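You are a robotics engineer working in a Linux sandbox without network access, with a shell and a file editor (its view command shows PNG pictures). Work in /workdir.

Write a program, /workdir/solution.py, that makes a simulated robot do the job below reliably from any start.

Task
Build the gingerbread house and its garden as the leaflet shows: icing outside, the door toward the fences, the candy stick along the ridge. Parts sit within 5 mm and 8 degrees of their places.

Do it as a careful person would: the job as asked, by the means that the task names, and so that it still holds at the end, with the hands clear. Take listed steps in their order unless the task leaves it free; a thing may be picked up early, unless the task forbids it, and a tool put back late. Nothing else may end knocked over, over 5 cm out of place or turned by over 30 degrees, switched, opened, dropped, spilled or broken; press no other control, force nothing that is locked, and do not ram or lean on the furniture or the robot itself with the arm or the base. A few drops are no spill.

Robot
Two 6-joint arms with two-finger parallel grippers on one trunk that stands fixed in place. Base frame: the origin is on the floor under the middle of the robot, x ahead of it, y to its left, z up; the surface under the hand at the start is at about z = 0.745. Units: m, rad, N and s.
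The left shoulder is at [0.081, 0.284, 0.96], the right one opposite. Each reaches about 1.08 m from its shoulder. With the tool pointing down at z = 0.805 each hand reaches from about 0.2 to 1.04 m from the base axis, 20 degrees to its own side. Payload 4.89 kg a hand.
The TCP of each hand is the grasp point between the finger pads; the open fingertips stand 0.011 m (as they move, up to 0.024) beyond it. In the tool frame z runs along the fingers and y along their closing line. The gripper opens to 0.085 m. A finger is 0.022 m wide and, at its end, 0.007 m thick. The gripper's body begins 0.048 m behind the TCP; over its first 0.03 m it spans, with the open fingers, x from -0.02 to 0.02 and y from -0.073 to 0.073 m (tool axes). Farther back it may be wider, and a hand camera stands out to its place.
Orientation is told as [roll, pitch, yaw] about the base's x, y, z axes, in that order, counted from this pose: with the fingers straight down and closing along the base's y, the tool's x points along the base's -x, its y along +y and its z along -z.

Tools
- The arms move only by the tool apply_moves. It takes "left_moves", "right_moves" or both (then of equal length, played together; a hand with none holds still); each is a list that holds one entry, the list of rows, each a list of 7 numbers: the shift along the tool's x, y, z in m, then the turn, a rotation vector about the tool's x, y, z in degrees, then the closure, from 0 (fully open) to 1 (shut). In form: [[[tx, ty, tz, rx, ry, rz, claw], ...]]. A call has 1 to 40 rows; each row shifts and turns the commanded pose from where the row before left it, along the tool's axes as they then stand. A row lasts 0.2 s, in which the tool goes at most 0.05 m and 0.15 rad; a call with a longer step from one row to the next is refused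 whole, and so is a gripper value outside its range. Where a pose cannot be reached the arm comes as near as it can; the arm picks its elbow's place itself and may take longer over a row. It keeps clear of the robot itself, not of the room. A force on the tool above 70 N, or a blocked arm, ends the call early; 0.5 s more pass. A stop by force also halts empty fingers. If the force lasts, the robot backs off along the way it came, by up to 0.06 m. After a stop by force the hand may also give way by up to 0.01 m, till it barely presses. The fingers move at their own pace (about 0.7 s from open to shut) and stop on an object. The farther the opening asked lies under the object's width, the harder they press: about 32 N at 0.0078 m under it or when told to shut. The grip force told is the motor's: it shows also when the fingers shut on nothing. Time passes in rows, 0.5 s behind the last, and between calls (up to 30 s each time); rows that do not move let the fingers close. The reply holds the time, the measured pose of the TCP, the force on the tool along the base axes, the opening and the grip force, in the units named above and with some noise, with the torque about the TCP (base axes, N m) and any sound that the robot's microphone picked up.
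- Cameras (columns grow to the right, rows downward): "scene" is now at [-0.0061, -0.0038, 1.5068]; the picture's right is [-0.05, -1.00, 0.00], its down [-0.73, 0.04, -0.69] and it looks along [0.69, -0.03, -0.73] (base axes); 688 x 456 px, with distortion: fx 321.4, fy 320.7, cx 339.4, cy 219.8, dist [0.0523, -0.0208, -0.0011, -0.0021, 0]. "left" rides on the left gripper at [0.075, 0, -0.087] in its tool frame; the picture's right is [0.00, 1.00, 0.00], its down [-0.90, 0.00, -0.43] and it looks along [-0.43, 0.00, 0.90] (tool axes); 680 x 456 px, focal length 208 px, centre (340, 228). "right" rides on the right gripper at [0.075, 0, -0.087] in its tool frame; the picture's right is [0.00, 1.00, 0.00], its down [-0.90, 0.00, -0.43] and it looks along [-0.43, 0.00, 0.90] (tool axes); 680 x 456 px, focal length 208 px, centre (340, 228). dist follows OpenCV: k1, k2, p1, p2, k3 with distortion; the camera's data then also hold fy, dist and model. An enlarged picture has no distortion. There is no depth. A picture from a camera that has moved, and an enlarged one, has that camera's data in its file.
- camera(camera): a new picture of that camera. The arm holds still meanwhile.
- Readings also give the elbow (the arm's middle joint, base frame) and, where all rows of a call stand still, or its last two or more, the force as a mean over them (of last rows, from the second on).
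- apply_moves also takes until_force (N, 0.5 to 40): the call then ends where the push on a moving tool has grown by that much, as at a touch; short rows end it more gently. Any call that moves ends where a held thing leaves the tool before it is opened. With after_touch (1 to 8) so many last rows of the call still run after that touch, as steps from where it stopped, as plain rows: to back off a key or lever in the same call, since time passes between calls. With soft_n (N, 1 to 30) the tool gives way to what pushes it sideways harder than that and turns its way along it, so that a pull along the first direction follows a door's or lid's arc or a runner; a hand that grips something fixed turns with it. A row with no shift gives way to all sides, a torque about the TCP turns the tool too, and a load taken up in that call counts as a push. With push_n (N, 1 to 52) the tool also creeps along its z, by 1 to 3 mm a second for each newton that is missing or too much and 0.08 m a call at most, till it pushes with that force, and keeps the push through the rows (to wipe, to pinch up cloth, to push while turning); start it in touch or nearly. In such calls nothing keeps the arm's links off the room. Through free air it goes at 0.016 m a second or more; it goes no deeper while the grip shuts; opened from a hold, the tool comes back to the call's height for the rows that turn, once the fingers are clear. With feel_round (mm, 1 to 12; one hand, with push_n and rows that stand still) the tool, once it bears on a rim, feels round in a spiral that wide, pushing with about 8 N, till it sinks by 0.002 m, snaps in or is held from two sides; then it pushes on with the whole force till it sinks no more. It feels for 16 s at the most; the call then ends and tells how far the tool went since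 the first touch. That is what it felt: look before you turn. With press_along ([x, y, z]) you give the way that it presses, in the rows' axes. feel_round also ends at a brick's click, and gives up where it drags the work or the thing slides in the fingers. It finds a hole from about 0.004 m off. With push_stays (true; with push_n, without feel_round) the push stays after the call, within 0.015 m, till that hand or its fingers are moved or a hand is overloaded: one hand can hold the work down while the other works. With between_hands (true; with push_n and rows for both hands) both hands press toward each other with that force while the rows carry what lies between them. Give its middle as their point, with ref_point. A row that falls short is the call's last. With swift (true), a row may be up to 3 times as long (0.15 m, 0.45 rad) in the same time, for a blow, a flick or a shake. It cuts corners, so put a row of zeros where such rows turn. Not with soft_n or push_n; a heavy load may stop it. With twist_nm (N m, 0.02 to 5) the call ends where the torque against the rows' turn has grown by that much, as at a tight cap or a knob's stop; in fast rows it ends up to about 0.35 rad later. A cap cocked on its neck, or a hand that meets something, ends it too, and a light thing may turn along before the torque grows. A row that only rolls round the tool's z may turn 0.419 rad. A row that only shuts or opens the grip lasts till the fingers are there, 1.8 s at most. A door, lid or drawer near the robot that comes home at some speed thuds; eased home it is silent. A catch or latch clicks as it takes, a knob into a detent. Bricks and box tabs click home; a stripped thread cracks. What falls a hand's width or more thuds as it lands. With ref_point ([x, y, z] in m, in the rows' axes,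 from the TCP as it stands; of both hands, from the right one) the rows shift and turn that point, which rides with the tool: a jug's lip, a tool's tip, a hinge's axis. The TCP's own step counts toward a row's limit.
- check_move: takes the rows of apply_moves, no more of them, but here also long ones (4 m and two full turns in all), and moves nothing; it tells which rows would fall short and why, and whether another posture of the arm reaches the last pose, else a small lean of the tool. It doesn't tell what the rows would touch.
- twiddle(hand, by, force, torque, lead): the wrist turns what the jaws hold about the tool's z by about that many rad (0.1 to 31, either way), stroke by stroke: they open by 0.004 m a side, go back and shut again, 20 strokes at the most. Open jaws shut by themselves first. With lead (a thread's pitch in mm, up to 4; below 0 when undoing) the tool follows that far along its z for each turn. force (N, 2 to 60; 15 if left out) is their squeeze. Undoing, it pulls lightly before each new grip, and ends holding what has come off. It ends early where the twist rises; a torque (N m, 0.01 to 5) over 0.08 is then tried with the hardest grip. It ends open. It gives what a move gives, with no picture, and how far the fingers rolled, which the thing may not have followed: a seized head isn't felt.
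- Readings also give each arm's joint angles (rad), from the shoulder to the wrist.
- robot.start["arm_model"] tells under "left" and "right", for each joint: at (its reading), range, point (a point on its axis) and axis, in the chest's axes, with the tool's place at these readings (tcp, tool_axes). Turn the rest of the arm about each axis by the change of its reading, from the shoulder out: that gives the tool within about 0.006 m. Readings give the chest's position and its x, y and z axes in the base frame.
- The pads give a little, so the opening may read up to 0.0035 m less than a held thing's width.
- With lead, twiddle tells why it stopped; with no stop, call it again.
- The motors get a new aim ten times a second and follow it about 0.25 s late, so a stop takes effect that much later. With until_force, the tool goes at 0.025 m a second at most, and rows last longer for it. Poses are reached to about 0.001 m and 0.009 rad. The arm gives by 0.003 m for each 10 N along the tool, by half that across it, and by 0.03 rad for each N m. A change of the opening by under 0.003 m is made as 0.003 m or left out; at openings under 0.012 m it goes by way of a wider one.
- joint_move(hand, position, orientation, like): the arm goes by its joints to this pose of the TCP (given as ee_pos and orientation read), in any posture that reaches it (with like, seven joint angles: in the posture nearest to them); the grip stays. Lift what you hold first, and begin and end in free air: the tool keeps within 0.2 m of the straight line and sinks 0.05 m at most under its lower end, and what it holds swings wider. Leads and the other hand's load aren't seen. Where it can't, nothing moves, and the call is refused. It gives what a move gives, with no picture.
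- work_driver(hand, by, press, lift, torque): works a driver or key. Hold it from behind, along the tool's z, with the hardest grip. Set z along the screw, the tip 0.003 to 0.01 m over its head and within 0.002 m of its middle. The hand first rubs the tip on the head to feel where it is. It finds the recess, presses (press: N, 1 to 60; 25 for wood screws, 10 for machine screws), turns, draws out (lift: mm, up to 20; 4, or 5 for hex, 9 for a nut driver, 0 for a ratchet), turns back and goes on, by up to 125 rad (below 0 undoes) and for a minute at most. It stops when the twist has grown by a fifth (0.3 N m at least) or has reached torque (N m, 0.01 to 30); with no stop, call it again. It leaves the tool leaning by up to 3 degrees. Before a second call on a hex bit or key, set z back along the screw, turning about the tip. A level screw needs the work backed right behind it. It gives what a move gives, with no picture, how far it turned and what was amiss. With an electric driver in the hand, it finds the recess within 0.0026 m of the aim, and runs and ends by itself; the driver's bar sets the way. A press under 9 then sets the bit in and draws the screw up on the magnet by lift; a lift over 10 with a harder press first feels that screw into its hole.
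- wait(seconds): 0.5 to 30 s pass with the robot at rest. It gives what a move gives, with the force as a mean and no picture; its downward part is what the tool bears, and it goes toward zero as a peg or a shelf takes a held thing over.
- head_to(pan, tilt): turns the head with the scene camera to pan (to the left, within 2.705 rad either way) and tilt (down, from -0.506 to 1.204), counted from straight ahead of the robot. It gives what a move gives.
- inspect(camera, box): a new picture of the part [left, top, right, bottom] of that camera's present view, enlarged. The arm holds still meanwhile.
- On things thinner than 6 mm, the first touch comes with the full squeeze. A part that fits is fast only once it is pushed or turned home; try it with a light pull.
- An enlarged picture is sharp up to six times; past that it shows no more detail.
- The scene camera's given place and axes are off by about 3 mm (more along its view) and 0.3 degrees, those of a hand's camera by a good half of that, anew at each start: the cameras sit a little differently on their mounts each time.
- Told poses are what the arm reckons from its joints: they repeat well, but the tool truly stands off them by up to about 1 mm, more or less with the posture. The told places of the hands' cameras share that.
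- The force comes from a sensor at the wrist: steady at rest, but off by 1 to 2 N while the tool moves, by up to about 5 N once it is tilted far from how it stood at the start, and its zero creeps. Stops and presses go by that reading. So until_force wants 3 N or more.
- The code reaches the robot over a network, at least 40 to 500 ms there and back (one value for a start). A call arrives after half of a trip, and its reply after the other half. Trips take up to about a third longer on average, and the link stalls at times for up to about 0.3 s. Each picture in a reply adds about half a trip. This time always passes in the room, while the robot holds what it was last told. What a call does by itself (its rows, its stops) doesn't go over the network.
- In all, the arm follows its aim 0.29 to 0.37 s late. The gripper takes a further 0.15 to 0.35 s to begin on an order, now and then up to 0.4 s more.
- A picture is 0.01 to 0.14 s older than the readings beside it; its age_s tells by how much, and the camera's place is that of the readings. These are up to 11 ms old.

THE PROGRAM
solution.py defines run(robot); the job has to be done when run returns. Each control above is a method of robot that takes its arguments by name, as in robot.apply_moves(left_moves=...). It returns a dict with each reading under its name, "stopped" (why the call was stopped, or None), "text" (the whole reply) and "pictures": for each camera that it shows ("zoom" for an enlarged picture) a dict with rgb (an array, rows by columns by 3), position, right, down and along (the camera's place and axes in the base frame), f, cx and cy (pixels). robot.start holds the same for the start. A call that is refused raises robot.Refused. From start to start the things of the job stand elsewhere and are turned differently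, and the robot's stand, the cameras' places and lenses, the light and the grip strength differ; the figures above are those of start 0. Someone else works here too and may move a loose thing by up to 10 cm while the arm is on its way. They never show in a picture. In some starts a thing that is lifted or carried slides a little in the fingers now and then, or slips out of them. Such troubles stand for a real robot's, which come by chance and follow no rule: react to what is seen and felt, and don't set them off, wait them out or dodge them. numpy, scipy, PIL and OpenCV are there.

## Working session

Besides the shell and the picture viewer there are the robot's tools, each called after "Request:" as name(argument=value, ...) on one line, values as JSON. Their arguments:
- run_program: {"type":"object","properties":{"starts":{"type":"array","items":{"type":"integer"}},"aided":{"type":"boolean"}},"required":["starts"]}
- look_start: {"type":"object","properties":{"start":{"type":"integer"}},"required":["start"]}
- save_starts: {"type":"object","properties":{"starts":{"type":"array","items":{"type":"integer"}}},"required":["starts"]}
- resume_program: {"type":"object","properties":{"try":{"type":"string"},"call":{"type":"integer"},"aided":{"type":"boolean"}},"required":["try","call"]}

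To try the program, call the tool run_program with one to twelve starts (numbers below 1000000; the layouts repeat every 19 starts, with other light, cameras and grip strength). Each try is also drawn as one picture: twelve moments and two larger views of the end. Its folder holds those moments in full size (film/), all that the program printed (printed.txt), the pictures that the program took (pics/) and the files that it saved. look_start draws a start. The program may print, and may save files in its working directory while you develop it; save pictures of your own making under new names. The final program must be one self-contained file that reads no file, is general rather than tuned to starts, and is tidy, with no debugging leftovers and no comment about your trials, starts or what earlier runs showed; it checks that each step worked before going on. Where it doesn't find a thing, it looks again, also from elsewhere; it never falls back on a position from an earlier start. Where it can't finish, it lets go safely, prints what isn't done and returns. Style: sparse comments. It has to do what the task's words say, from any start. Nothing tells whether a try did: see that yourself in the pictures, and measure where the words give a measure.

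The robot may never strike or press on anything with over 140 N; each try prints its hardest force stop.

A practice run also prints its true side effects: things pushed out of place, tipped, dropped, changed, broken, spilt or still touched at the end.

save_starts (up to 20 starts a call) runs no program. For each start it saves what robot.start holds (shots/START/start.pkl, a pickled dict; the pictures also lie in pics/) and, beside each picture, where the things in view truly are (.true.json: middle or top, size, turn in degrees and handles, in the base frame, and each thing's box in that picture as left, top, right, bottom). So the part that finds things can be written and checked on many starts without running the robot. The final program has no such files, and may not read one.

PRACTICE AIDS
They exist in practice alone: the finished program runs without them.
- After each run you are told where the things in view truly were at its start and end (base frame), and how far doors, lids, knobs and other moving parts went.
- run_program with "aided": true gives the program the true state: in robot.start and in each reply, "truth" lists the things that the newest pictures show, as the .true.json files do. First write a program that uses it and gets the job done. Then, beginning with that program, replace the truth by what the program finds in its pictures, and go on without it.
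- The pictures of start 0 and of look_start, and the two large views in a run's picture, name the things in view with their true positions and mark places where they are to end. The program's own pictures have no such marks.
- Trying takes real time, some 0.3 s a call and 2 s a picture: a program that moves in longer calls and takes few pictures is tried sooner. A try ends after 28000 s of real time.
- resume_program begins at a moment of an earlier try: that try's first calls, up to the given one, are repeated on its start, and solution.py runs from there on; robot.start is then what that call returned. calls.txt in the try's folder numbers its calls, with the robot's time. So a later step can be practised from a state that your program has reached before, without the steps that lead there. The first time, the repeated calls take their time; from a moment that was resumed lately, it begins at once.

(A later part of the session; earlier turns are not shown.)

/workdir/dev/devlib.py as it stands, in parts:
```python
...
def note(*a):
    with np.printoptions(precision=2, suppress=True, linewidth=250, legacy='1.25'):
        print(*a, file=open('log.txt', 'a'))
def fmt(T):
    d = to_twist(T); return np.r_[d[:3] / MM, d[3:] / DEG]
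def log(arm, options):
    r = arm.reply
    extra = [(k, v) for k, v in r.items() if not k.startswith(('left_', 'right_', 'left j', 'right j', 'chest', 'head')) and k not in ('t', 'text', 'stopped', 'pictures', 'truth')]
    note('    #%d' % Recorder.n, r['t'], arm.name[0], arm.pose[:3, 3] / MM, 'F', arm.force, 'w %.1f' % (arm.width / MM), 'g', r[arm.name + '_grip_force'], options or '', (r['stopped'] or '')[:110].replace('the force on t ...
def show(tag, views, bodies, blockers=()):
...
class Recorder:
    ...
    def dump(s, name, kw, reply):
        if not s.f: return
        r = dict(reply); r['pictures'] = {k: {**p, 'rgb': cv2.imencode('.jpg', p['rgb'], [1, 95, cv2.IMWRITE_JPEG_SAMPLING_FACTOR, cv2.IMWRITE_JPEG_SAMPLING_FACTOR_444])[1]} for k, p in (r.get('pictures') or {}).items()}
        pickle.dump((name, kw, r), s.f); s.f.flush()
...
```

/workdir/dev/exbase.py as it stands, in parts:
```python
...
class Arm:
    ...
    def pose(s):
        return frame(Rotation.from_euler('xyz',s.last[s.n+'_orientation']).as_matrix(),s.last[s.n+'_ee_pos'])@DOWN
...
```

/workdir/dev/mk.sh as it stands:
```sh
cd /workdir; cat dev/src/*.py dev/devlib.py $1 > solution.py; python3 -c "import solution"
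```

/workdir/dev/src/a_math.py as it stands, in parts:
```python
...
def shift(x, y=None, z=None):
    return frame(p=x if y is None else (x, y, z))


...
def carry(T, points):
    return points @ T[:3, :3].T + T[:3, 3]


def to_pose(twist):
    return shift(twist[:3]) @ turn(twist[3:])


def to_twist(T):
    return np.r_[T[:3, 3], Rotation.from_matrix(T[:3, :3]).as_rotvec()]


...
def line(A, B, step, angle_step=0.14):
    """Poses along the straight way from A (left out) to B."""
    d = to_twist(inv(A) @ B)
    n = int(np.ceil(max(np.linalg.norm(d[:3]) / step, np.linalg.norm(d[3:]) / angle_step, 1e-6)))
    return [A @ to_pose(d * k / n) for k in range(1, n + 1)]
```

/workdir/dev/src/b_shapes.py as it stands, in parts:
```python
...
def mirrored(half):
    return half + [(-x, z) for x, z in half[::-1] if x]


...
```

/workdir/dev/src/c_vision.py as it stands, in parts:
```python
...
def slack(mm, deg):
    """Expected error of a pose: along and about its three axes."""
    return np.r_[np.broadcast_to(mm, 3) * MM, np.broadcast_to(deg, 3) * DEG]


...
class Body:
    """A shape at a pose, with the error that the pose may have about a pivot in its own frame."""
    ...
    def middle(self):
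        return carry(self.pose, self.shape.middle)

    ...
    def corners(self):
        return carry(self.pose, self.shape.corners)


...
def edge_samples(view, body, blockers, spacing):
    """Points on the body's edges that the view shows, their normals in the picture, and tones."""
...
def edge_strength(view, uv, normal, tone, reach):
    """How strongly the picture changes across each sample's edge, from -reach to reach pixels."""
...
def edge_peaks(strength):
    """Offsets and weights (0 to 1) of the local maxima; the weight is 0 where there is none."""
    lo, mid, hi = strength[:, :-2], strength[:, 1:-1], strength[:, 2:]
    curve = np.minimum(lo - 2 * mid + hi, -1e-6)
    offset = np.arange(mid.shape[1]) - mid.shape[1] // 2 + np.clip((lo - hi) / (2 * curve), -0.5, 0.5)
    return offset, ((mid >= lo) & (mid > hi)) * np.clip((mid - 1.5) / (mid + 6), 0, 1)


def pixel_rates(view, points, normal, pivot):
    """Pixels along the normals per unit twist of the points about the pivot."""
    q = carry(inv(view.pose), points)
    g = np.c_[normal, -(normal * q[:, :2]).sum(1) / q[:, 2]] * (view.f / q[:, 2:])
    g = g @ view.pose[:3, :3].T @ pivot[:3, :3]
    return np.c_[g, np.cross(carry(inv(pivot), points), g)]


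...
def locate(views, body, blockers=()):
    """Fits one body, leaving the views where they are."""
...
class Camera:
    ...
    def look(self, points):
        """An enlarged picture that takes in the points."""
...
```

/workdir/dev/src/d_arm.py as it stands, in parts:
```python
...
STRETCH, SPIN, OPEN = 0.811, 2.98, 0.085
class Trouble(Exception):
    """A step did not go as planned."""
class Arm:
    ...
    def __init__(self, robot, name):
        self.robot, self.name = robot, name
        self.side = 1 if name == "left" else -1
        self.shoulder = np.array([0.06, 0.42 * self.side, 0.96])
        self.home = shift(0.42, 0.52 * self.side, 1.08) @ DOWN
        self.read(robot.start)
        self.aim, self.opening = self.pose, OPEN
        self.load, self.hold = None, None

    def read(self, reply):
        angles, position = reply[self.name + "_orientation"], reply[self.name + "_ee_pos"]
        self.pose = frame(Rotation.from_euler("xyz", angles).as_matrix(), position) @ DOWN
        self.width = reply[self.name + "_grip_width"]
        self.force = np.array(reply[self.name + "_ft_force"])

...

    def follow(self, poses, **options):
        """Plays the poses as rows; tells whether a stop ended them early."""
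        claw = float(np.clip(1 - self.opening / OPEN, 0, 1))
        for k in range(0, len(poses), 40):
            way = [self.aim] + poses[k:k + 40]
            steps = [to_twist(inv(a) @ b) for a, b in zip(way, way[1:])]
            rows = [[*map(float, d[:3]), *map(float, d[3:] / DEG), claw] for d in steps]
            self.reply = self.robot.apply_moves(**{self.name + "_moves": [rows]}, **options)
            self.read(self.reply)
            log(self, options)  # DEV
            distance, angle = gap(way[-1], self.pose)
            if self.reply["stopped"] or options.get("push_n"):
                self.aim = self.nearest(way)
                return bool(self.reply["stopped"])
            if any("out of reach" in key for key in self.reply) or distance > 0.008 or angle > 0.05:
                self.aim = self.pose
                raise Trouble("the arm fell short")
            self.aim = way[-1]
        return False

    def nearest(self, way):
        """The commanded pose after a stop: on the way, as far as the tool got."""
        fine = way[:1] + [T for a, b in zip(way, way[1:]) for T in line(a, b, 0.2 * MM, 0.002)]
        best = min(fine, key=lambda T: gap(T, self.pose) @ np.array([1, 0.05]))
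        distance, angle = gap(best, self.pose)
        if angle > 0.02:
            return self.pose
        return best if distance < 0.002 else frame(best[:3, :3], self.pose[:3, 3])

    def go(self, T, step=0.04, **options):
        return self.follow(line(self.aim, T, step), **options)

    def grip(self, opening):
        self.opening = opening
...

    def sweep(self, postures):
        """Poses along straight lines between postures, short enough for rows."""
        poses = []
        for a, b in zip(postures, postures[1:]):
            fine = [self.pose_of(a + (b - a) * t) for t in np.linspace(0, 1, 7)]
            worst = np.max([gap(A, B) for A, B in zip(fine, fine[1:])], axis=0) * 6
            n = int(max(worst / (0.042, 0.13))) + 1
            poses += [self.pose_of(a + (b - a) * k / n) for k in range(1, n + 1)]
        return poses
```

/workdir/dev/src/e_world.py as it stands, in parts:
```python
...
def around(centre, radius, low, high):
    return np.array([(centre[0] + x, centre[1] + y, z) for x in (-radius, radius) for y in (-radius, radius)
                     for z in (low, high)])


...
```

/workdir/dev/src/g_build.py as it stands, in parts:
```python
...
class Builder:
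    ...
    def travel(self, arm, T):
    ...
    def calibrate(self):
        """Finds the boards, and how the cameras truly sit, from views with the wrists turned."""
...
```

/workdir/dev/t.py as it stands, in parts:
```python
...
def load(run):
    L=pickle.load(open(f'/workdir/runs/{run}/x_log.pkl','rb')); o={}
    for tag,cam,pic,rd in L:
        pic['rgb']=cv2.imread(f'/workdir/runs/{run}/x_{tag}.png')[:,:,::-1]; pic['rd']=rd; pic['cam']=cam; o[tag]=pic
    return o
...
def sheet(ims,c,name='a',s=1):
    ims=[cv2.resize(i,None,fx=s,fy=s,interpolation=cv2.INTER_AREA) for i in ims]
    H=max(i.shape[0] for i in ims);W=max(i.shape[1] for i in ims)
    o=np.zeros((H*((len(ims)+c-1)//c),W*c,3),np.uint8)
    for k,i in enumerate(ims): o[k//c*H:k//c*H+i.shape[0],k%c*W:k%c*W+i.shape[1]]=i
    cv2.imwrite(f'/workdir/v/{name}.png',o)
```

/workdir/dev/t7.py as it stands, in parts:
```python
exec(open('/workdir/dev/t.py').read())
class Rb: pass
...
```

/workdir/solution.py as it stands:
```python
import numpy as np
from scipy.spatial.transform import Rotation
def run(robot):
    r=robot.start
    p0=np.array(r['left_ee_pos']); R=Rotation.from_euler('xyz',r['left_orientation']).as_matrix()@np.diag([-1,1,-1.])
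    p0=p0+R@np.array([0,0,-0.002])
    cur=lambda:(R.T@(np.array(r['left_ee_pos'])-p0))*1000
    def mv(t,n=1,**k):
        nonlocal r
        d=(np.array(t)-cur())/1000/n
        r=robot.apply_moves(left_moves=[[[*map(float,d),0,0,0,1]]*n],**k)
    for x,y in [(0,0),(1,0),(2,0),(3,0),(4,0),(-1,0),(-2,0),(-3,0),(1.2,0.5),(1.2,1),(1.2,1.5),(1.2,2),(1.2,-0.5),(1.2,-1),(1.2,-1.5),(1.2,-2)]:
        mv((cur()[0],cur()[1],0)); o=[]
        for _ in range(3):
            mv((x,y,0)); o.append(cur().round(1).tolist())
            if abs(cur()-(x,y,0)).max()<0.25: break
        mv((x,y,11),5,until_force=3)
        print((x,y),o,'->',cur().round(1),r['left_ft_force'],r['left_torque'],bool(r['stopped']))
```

View /workdir/v/a.png

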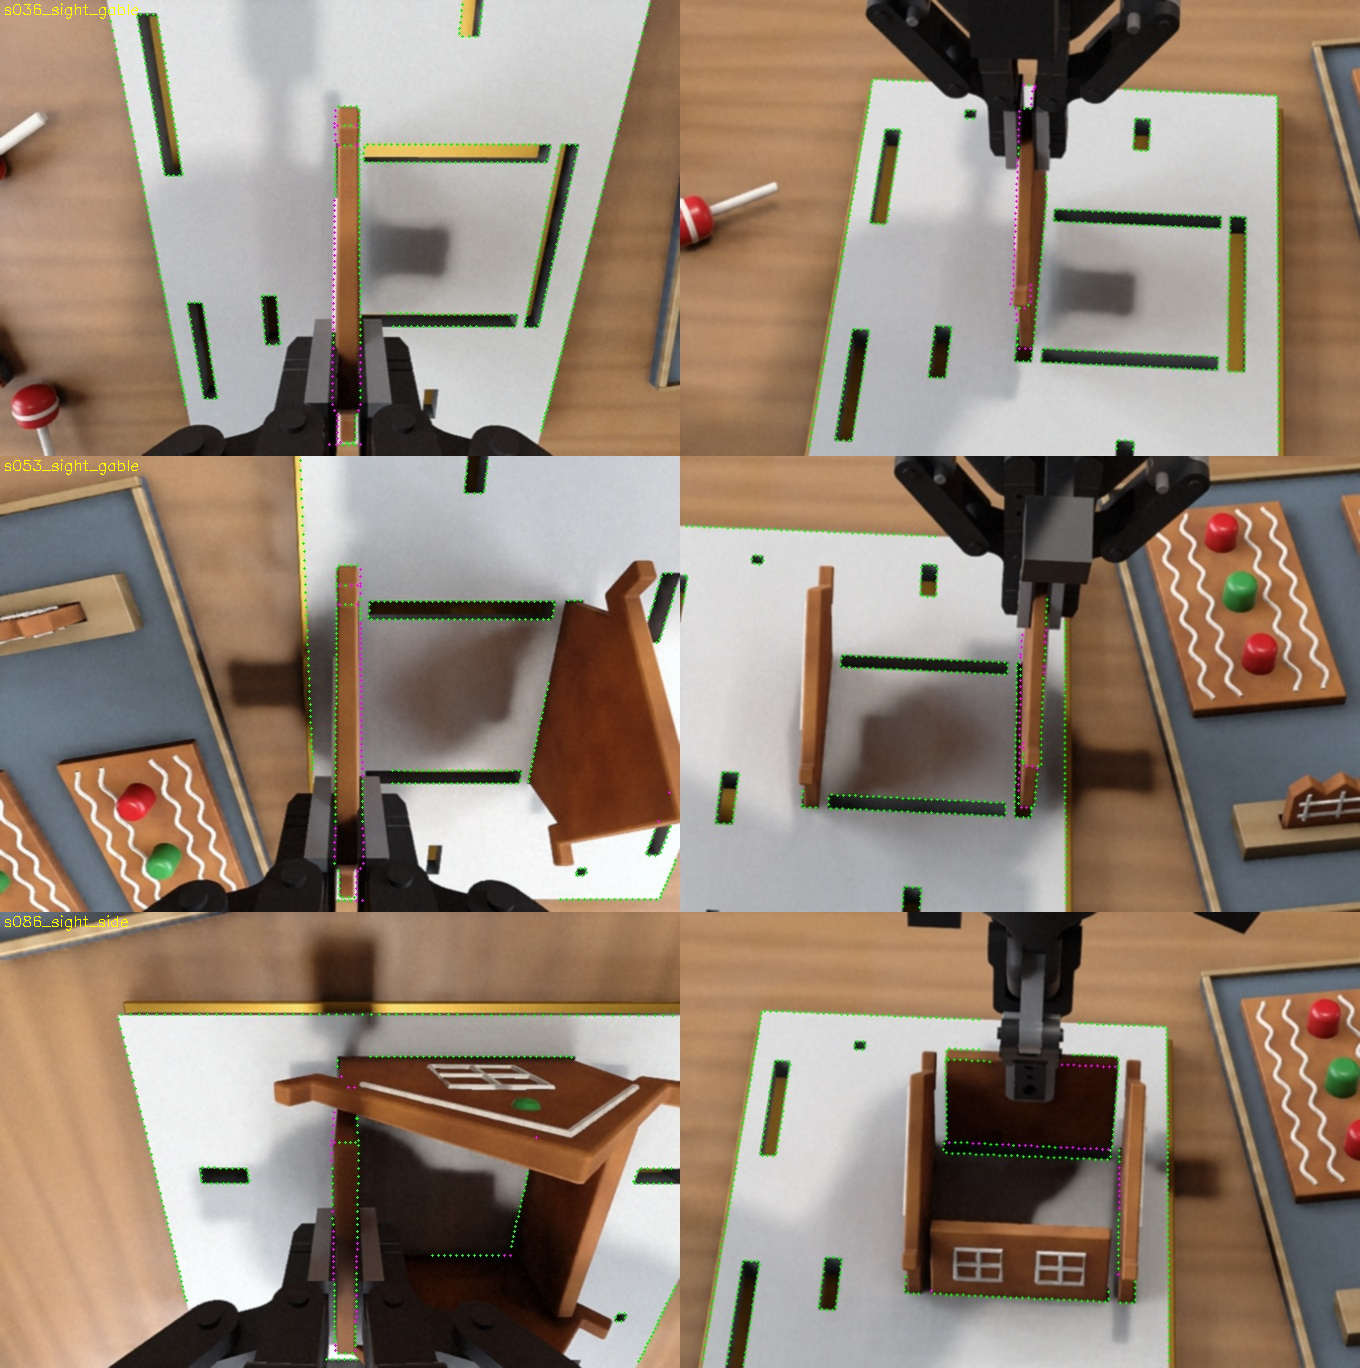

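```bash
cd /workdir; python3 - <<'E'
p='dev/src/d_arm.py'; s=open(p).read()
a=s.index('    def follow('); b=s.index('    def sweep(')
s=s[:a]+'''    def follow(self, poses, **options):
        """Plays the poses as rows; tells whether a stop ended them early."""
        claw = float(np.clip(1 - self.opening / OPEN, 0, 1))
        for k in range(0, len(poses), 40):
            way = [self.pose] + poses[k:k + 40]
            steps = [to_twist(inv(a) @ b) for a, b in zip(way, way[1:])]
            rows = [[*map(float, d[:3]), *map(float, d[3:] / DEG), claw] for d in steps]
            reply = self.robot.apply_moves(**{self.name + "_moves": [rows]}, **options)
            self.read(reply)
            log(self, reply, options)  # DEV
            if reply["stopped"]:
                return True
            distance, angle = gap(way[-1], self.pose)
            if any("out of reach" in key for key in reply) or distance > 0.012 or angle > 0.05:
                raise Trouble("the arm fell short")
        return False

    def go(self, T, step=0.04, **options):
        return self.follow(line(self.pose, T, step), **options)

    def settle(self, T, within=0.4 * MM):
        """Goes to a near pose, and nudges the tool till it is there."""
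        self.go(T, 0.006)
        for _ in range(4):
            miss = to_twist(inv(self.pose) @ T)
            if np.linalg.norm(miss[:3]) > within or np.linalg.norm(miss[3:]) > 0.006:
                self.go(self.pose @ to_pose(0.6 * miss), 0.006)

    def grip(self, opening):
        self.opening = opening
        self.follow([self.pose])

'''+s[b:]
s=s.replace("self.aim, self.opening = self.pose, OPEN\n        self.load, self.hold = None, None","self.opening, self.load, self.hold = OPEN, None, None")
open(p,'w').write(s)
p='dev/src/g_build.py'; s=open(p).read(); s=s.replace('arm.aim','arm.pose'); open(p,'w').write(s)
p='dev/devlib.py'; s=open(p).read(); s=s.replace("def log(arm, options):\n    r = arm.reply\n","def log(arm, r, options):\n").replace("extra or '')","[k for k, v in extra if not k.startswith('stopped in')] or '')"); open(p,'w').write(s)
E
cat > dev/ex5.py <<'E'
def run(robot):
    b = Builder(Recorder(robot)); b.calibrate(); w = b.world; out = []
    done = set()
    for part in sorted(w.parts, key=lambda p: p.middle[0]):
        if part.kind in done or part.kind not in OUTLINES: continue
        done.add(part.kind)
        arm = b.arms[0 if part.middle[1] > 0 else 1]
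        top = part.corners[:, 2].max() - part.pose[2, 3]
        for y, z, yaw in ((0, top + 0.032, 0), (-0.11, 0.137, 0), (0.11, 0.137, 0)):
            T = part.pose @ shift(0.0 if y == 0 else 0.06, y, z) @ DOWN
            try:
                arm.opening = 0.04
                b.travel(arm, T)
            except Trouble as e:
                note(part.kind, e); continue
            wide = b.cameras[arm].look(around(part.middle, 0.1, TABLE, TABLE))
            v = b.cameras[arm].look(part.corners)
            board = Body(part.board.shape, part.board.pose, slack((1, 1, 0.5), (0.05, 0.05, 0.3))); locate([wide], board, w.parts)
            slot = min((pl for k, pl in SLOTS['rack'] + SLOTS['tray'] if k == part.kind), key=lambda pl: gap(board.pose @ pl, part.pose)[0])
            out.append((part.kind, y, board.pose @ slot, v.pose, v.f, v.centre, v.rgb.clip(0, 255).astype(np.uint8)))
            note(part.kind, y, fmt(inv(part.board.pose) @ board.pose), board.score)
            show('w', [wide, v], [board], w.parts)
    pickle.dump(out, open('plates.pkl', 'wb'))
E
sh dev/mk.sh dev/ex5.py
```

```text
(no output)
```

Request:
run_program(starts=[5])

```text
start 5: the program ran to its end; ended at 126 s after 72 calls; force stops 0; side effects: none; picture: runs/013_start5/film.png
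truly, at the start (base frame, m): slotted house base middle [0.623, 0.012, 0.753], turned 177.0 degrees; door gable middle [0.706, 0.41, 0.802], turned -87.0 degrees; window gable middle [0.771, 0.413, 0.802], turned -87.0 degrees; gingerbread side middle [0.641, 0.407, 0.778], turned -87.0 degrees; gingerbread side middle [0.576, 0.404, 0.778], turned -87.0 degrees; gingerbread tree middle [0.777, 0.278, 0.79], turned -87.0 degrees; gingerbread tree middle [0.712, 0.275, 0.79], turned -87.0 degrees; red lollipop middle [0.674, 0.173, 0.756], turned -154.0 degrees; red lollipop middle [0.515, 0.209, 0.756], turned 85.0 degrees; gingerbread man middle [0.647, 0.272, 0.784], turned -87.0 degrees; gingerbread fence middle [0.573, -0.213, 0.769], turned -83.0 degrees; gingerbread fence middle [0.585, -0.317, 0.769], turned -83.0 degrees; gingerbread roof middle [0.705, -0.18, 0.761], turned -83.0 degrees; gingerbread roof middle [0.717, -0.284, 0.761], turned -83.0 degrees; candy stick middle [0.725, -0.359, 0.765], turned -83.0 degrees; roof board middle [0.669, -0.262, 0.755], turned -83.0 degrees
truly, at the end (base frame, m): slotted house base middle [0.623, 0.012, 0.753], turned 177.0 degrees; door gable middle [0.706, 0.41, 0.802], turned -87.0 degrees; window gable middle [0.771, 0.413, 0.802], turned -87.0 degrees; gingerbread side middle [0.641, 0.407, 0.778], turned -87.0 degrees; gingerbread side middle [0.576, 0.404, 0.778], turned -87.0 degrees; gingerbread tree middle [0.777, 0.278, 0.79], turned -87.0 degrees; gingerbread tree middle [0.712, 0.275, 0.79], turned -87.0 degrees; red lollipop middle [0.674, 0.173, 0.756], turned -154.0 degrees; red lollipop middle [0.515, 0.209, 0.756], turned 85.0 degrees; gingerbread man middle [0.647, 0.272, 0.784], turned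 -87.0 degrees; gingerbread fence middle [0.573, -0.213, 0.769], turned -83.0 degrees; gingerbread fence middle [0.585, -0.317, 0.769], turned -83.0 degrees; gingerbread roof middle [0.705, -0.18, 0.761], turned -83.0 degrees; gingerbread roof middle [0.717, -0.284, 0.761], turned -83.0 degrees; candy stick middle [0.725, -0.359, 0.765], turned -83.0 degrees; gingerbread leaflet middle [0.986, 0.057, 0.878], turned -95.0 degrees
```

```bash
cd /workdir; grep -v "#\|slot\|loose\|calib" runs/013_start5/log.txt | tail -16; cat > dev/t9.py <<'E'
exec(open('/workdir/dev/t.py').read())
L=pickle.load(open('/workdir/runs/013_start5/plates.pkl','rb'))
def proj(P,vp,f,c):
    q=carry(inv(vp),P); return c+f*q[...,:2]/q[...,2:]
ims=[]
for kind,y,T,vp,f,c,rgb in L:
    if y==0 or kind not in sys.argv[1:]: continue
    face=np.sign(y)*3.0
    s=5 if kind=='gable' else 8
    W={'gable':70,'side':43}.get(kind,35);H={'gable':108,'side':60,'tree':82,'man':72,'fence':42}[kind]
    xs=np.arange(-W,W,1/s); zs=np.arange(H,0,-1/s)
    P=np.stack([np.tile(xs,(len(zs),1)),np.full((len(zs),len(xs)),face),np.tile(zs[:,None],(1,len(xs)))],-1)*MM
    uv=proj(carry(T,P),vp,f,c).astype(np.float32)
    im=cv2.remap(rgb[:,:,::-1],uv,None,cv2.INTER_CUBIC); im=(255*(im/255.)**0.7).astype(np.uint8)
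    o=np.array(mirrored(OUTLINES[kind])); o=np.c_[(o[:,0]+W)*s,(H-o[:,1])*s]
    cv2.polylines(im,[o.round().astype(np.int32)],True,(0,255,0),1)
    for z in range(0,H,10): cv2.line(im,(0,(H-z)*s),(8,(H-z)*s),(0,255,255),1); cv2.putText(im,str(z),(10,(H-z)*s+4),0,0.4,(0,255,255))
    ims.append(im)
sheet(ims,2)
E
python3 dev/t9.py gable side tree
```

```text
  board [-0.16 -1.08  0.02] 0.83 592
fence 0 [-0.04  0.98  0.28 -0.01  0.01  0.06] 0.9652173913043478
fence -0.11 [-0.19  0.54  0.12  0.02 -0.    0.  ] 0.9619377162629758
fence 0.11 [-0.17  0.81  0.1  -0.01  0.    0.04] 0.748062015503876
side 0 [-0.09  1.52  0.16 -0.02  0.   -0.07] 0.8538461538461538
side -0.11 [-0.49  1.53  0.06 -0.01  0.01 -0.08] 0.9370932754880694
side 0.11 [-0.24  1.18  0.29 -0.01  0.   -0.08] 0.8629213483146068
man 0 [ 0.96  1.38  0.24 -0.02 -0.01 -0.08] 0.8049713193116634
man -0.11 [ 0.24  1.15  0.05 -0.03 -0.   -0.03] 0.9127134724857685
man 0.11 [ 0.37  1.27  0.36 -0.02 -0.01 -0.  ] 0.8627787307032591
gable 0 [ 0.05  1.14  0.24  0.01 -0.   -0.12] 0.8555133079847909
gable -0.11 [-0.32  1.21  0.2  -0.    0.01 -0.1 ] 0.8954372623574145
gable 0.11 [-0.13  1.31  0.66 -0.02  0.   -0.08] 0.8744186046511628
tree 0 [ 0.85  1.07  0.36 -0.   -0.01 -0.06] 0.8500986193293886
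tree -0.11 [ 0.04  1.16 -0.05 -0.01 -0.01 -0.08] 0.8822393822393823
tree 0.11 [ 0.43  1.21  0.44 -0.02 -0.   -0.05] 0.8677966101694915
```

View /workdir/v/a.png

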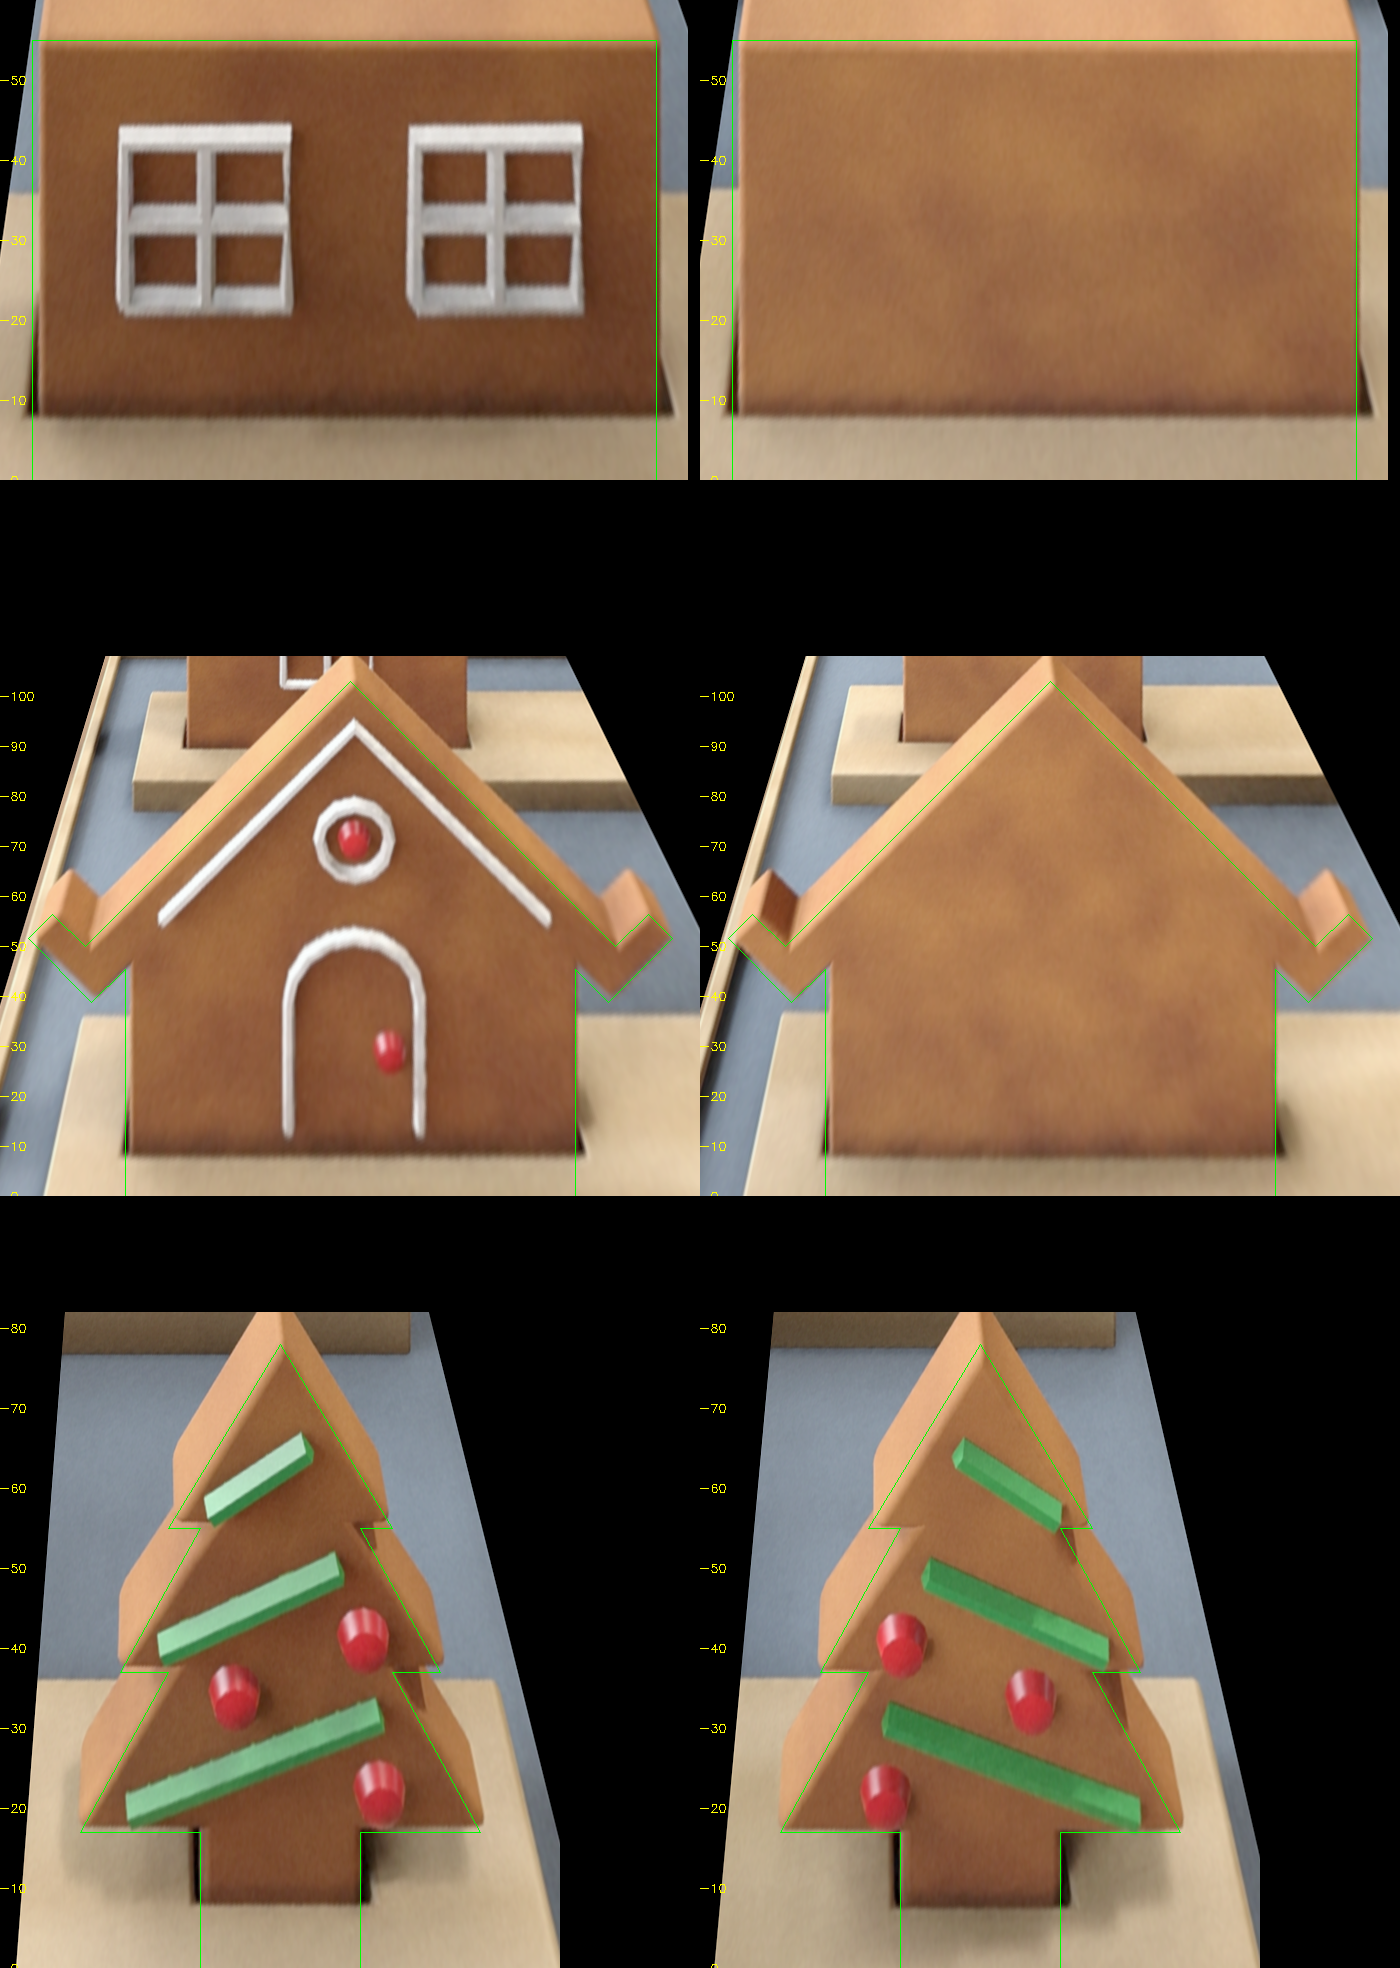

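```bash
cd /workdir; cat > dev/t10.py <<'E'
exec(open('/workdir/dev/t.py').read())
L=pickle.load(open('/workdir/runs/013_start5/plates.pkl','rb'))
def proj(P,vp,f,c):
    q=carry(inv(vp),P); return c+f*q[...,:2]/q[...,2:]
ims=[]
for kind,y,T,vp,f,c,rgb in L:
    if y!=0: continue
    o=np.array(mirrored(OUTLINES[kind]))
    u=proj(carry(T,np.c_[o[:,0],0*o[:,0],o[:,1]]*MM),vp,f,c)
    im=cv2.resize(rgb[:,:,::-1],None,fx=2,fy=2,interpolation=cv2.INTER_CUBIC)
    for x,z in o:
        if z<10: continue
        for yy in (-3.5,3.5):
            p=(proj(carry(T,np.array([x,yy,z])*MM),vp,f,c)+0.5)*2-0.5
            cv2.drawMarker(im,(int(round(p[0])),int(round(p[1]))),(0,255,0),cv2.MARKER_CROSS,7)
    m=int(u[:,0].mean()*2); ims.append(im[:,m-130:m+130]); print(kind,f*MM/np.linalg.norm(T[:3,3]+(0,0,.05)-vp[:3,3])*2)
sheet(ims,5)
E
python3 dev/t10.py
```

```text
fence 15.485616312330167
side 10.31098488871913
man 15.962412357123402
gable 7.093199777358455
tree 15.053873226118526
```

View /workdir/v/a.png

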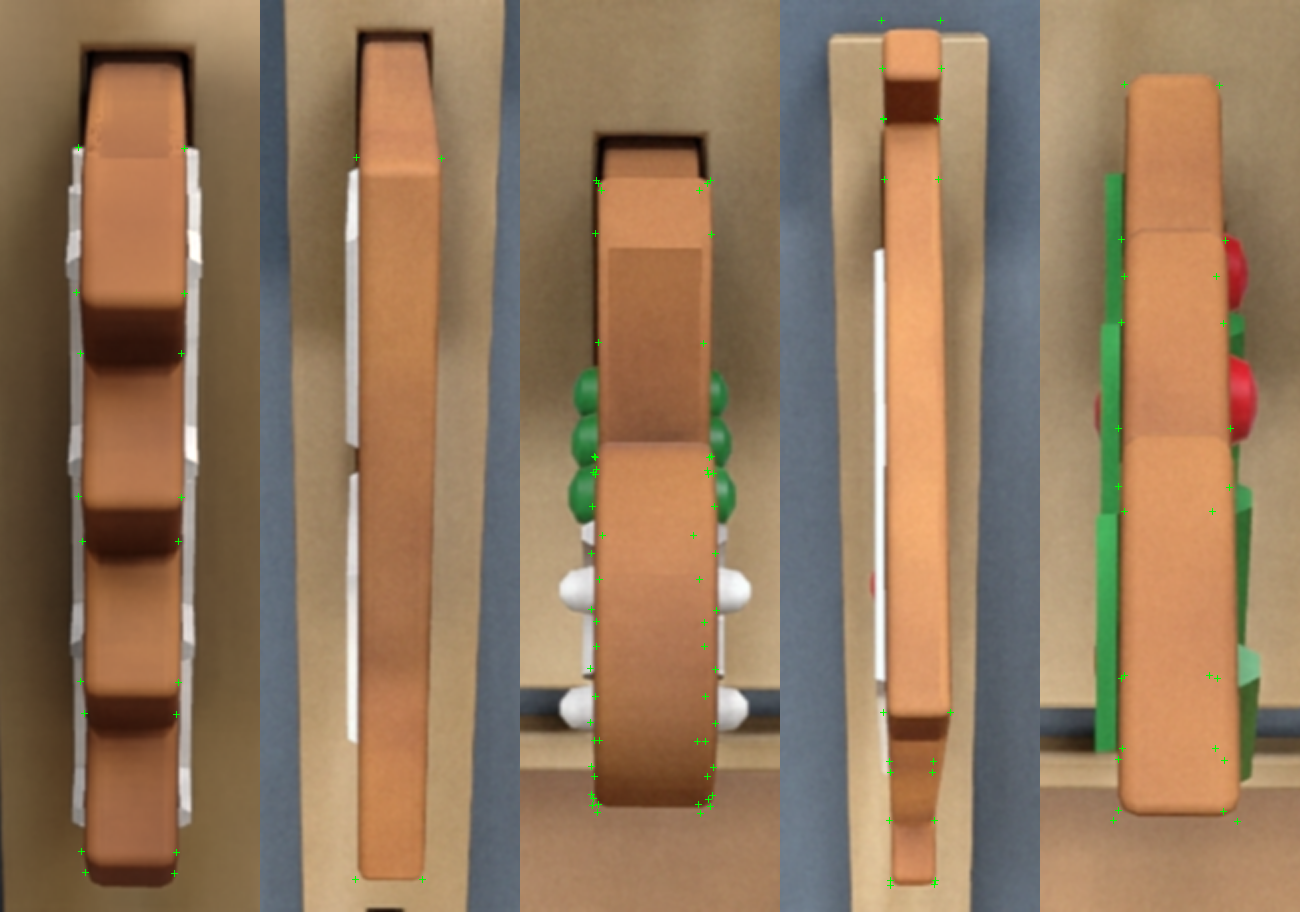

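```bash
cd /workdir; cat > dev/replay.py <<'E'
# usage: exec this; r = Replay('runs/013_start5'); run code with it inside /tmp/rp
import pickle,os,sys,glob,time
os.environ['REPLAY']='1'; os.makedirs('/tmp/rp',exist_ok=True); os.chdir('/tmp/rp'); os.system('rm -f /tmp/rp/*')
for f in sorted(glob.glob('/workdir/dev/src/*.py'))+['/workdir/dev/devlib.py']: exec(compile(open(f).read(),f,'exec'))
np.set_printoptions(precision=2,suppress=True,linewidth=200)
class End(Exception): pass
class Replay:
    class Refused(Exception): pass
    def __init__(s,run):
        s.L=[]; f=open(f'/workdir/runs/{run}/calls.pkl','rb')
        try:
            while 1: s.L.append(pickle.load(f))
        except EOFError: pass
        s.k=0; s.start=s.get(0)
    def get(s,k):
        r=dict(s.L[k][2]); r['pictures']={c:{**p,'rgb':cv2.imdecode(p['rgb'],1)} for c,p in r['pictures'].items()}; return r
    def __getattr__(s,name):
        def call(**kw):
            if name=='apply_moves':
                if s.k+1>=len(s.L): raise End
                if s.L[s.k+1][0]!=name:
                    return s.get(max(k for k in range(s.k+1) if s.L[k][0] in(name,'start')))
            else:
                while s.k+1<len(s.L) and s.L[s.k+1][0]!=name: s.k+=1
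            s.k+=1
            if s.k>=len(s.L): raise End
            return s.get(s.k)
        return call
def sheet(ims,c,name='a',s=1):
    ims=[cv2.resize(i,None,fx=s,fy=s,interpolation=cv2.INTER_AREA) for i in ims]
    H=max(i.shape[0] for i in ims);W=max(i.shape[1] for i in ims)
    o=np.zeros((H*((len(ims)+c-1)//c),W*c,3),np.uint8)
    for k,i in enumerate(ims): o[k//c*H:k//c*H+i.shape[0],k%c*W:k%c*W+i.shape[1]]=i
    cv2.imwrite(f'/workdir/v/{name}.png',o)
E
cat > dev/t11.py <<'E'
exec(open('/workdir/dev/replay.py').read())
exec(open('/workdir/dev/ex5.py').read())
from collections import defaultdict
D=defaultdict(list)
def show(tag,views,bodies,blockers=()):
    if tag not in('w','calib'): return
    for view in (views if tag=='calib' else views[:1]):
        b=bodies[0]; name=[k for k in('rack','tray','base') if SHAPES[k] is b.shape][0]
        P,uv,n,t=edge_samples(view,b,[b,*blockers],4)
        off,w=edge_peaks(edge_strength(view,uv,n,t,7)); k=(w*np.exp(-0.5*(off/4)**2)).argmax(1); o=off[np.arange(len(k)),k]; ww=w[np.arange(len(k)),k]
        L=carry(inv(b.pose),P)/MM; R=pixel_rates(view,P,n,b.pose)[:,:2]*MM
        for l,r,oo,w_ in zip(L,R,o,ww):
            ax=int(abs(r[1])>abs(r[0]))
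            if w_>0.2: D[name,'xy'[ax],round(l[ax],1),round(l[2])].append(oo/r[ax])
t0=time.time()
try: run(Replay('013_start5'))
except End: pass
print(time.time()-t0)
for name in('rack','tray','base'):
  for ax in 'xy':
    print(name,ax,' '.join(f'{k[2]}@{k[3]}:{np.median(v):+.1f}({len(v)})' for k,v in sorted(D.items()) if k[:2]==(name,ax) and len(v)>4))
E
python3 dev/t11.py
```

```text
12.601035118103027
rack x -126.0@3:-0.1(367) -109.5@10:+0.1(270) -95.5@10:-0.5(19) -89.5@10:-0.5(38) -10.5@10:+0.6(57) -4.5@10:+0.7(44) 37.2@10:+0.1(13) 37.3@10:-0.1(19) 42.7@10:-0.0(10) 42.8@10:-0.1(22) 70.5@10:-0.8(17) 74.5@10:-0.8(18) 95.5@10:+0.6(9) 97.2@10:-0.3(11) 97.3@10:-0.0(5) 99.5@10:+0.7(8) 102.7@10:-0.2(7) 102.8@10:-0.3(11) 118.0@10:-0.3(252) 126.0@3:+0.2(424)
rack y -131.0@3:-0.7(335) -107.0@10:+0.1(480) -97.8@10:-0.0(44) -97.7@10:+0.0(8) -92.3@10:-0.0(29) -92.2@10:+0.0(23) -91.2@10:+0.4(223) -83.0@10:-0.0(581) -42.0@10:+0.1(455) -33.8@10:-0.4(7) -26.2@10:+0.5(182) -18.0@10:+0.0(437) 23.0@10:+0.1(543) 31.2@10:-0.3(6) 38.8@10:+0.5(125) 47.0@10:+0.0(420) 88.0@10:+0.0(339) 96.2@10:-0.3(5) 103.8@10:+0.7(72) 112.0@10:-0.1(264) 131.0@3:+0.5(255)
tray x -126.0@3:-0.0(182) -110.0@10:+0.5(39) -90.5@10:-0.6(12) 14.5@10:-0.6(9)
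tray y -131.0@3:-0.3(153) -102.0@10:+0.2(152) -93.8@10:-0.2(48) -86.2@10:+0.4(86) -78.0@10:+0.1(153) 131.0@3:+0.4(32)
base x -126.4@10:+0.1(388) -107.8@10:-0.1(13) -106.5@10:-0.2(18) -102.3@10:-0.2(13) -92.5@10:-0.1(14) -85.5@10:-0.0(17) -45.5@10:-0.2(33) -45.3@10:-0.2(178) -37.7@10:-0.1(178) -31.5@10:-0.0(17) 27.5@10:-0.0(17) 31.5@10:-0.0(18) 37.7@10:+0.1(180) 45.3@10:+0.0(180) 45.5@10:+0.1(34) 56.5@10:+0.0(17) 85.5@10:+0.1(18) 92.5@10:+0.1(18) 102.2@10:+0.2(13) 106.5@10:+0.2(18) 107.7@10:+0.1(13) 126.4@10:-0.1(423)
base y -101.3@10:+0.1(441) -90.8@10:-0.1(264) -83.2@10:-0.2(269) -53.8@10:-0.0(65) -52.8@10:-0.0(24) -47.3@10:-0.1(14) -47.2@10:-0.1(10) -46.2@10:-0.1(65) -16.3@10:-0.1(200) -8.7@10:-0.1(199) -4.5@10:-0.1(33) 31.2@10:+0.0(94) 38.8@10:+0.1(94) 74.5@10:+0.2(35) 78.7@10:+0.1(202) 86.3@10:+0.2(204) 101.3@10:-0.0(454)
```

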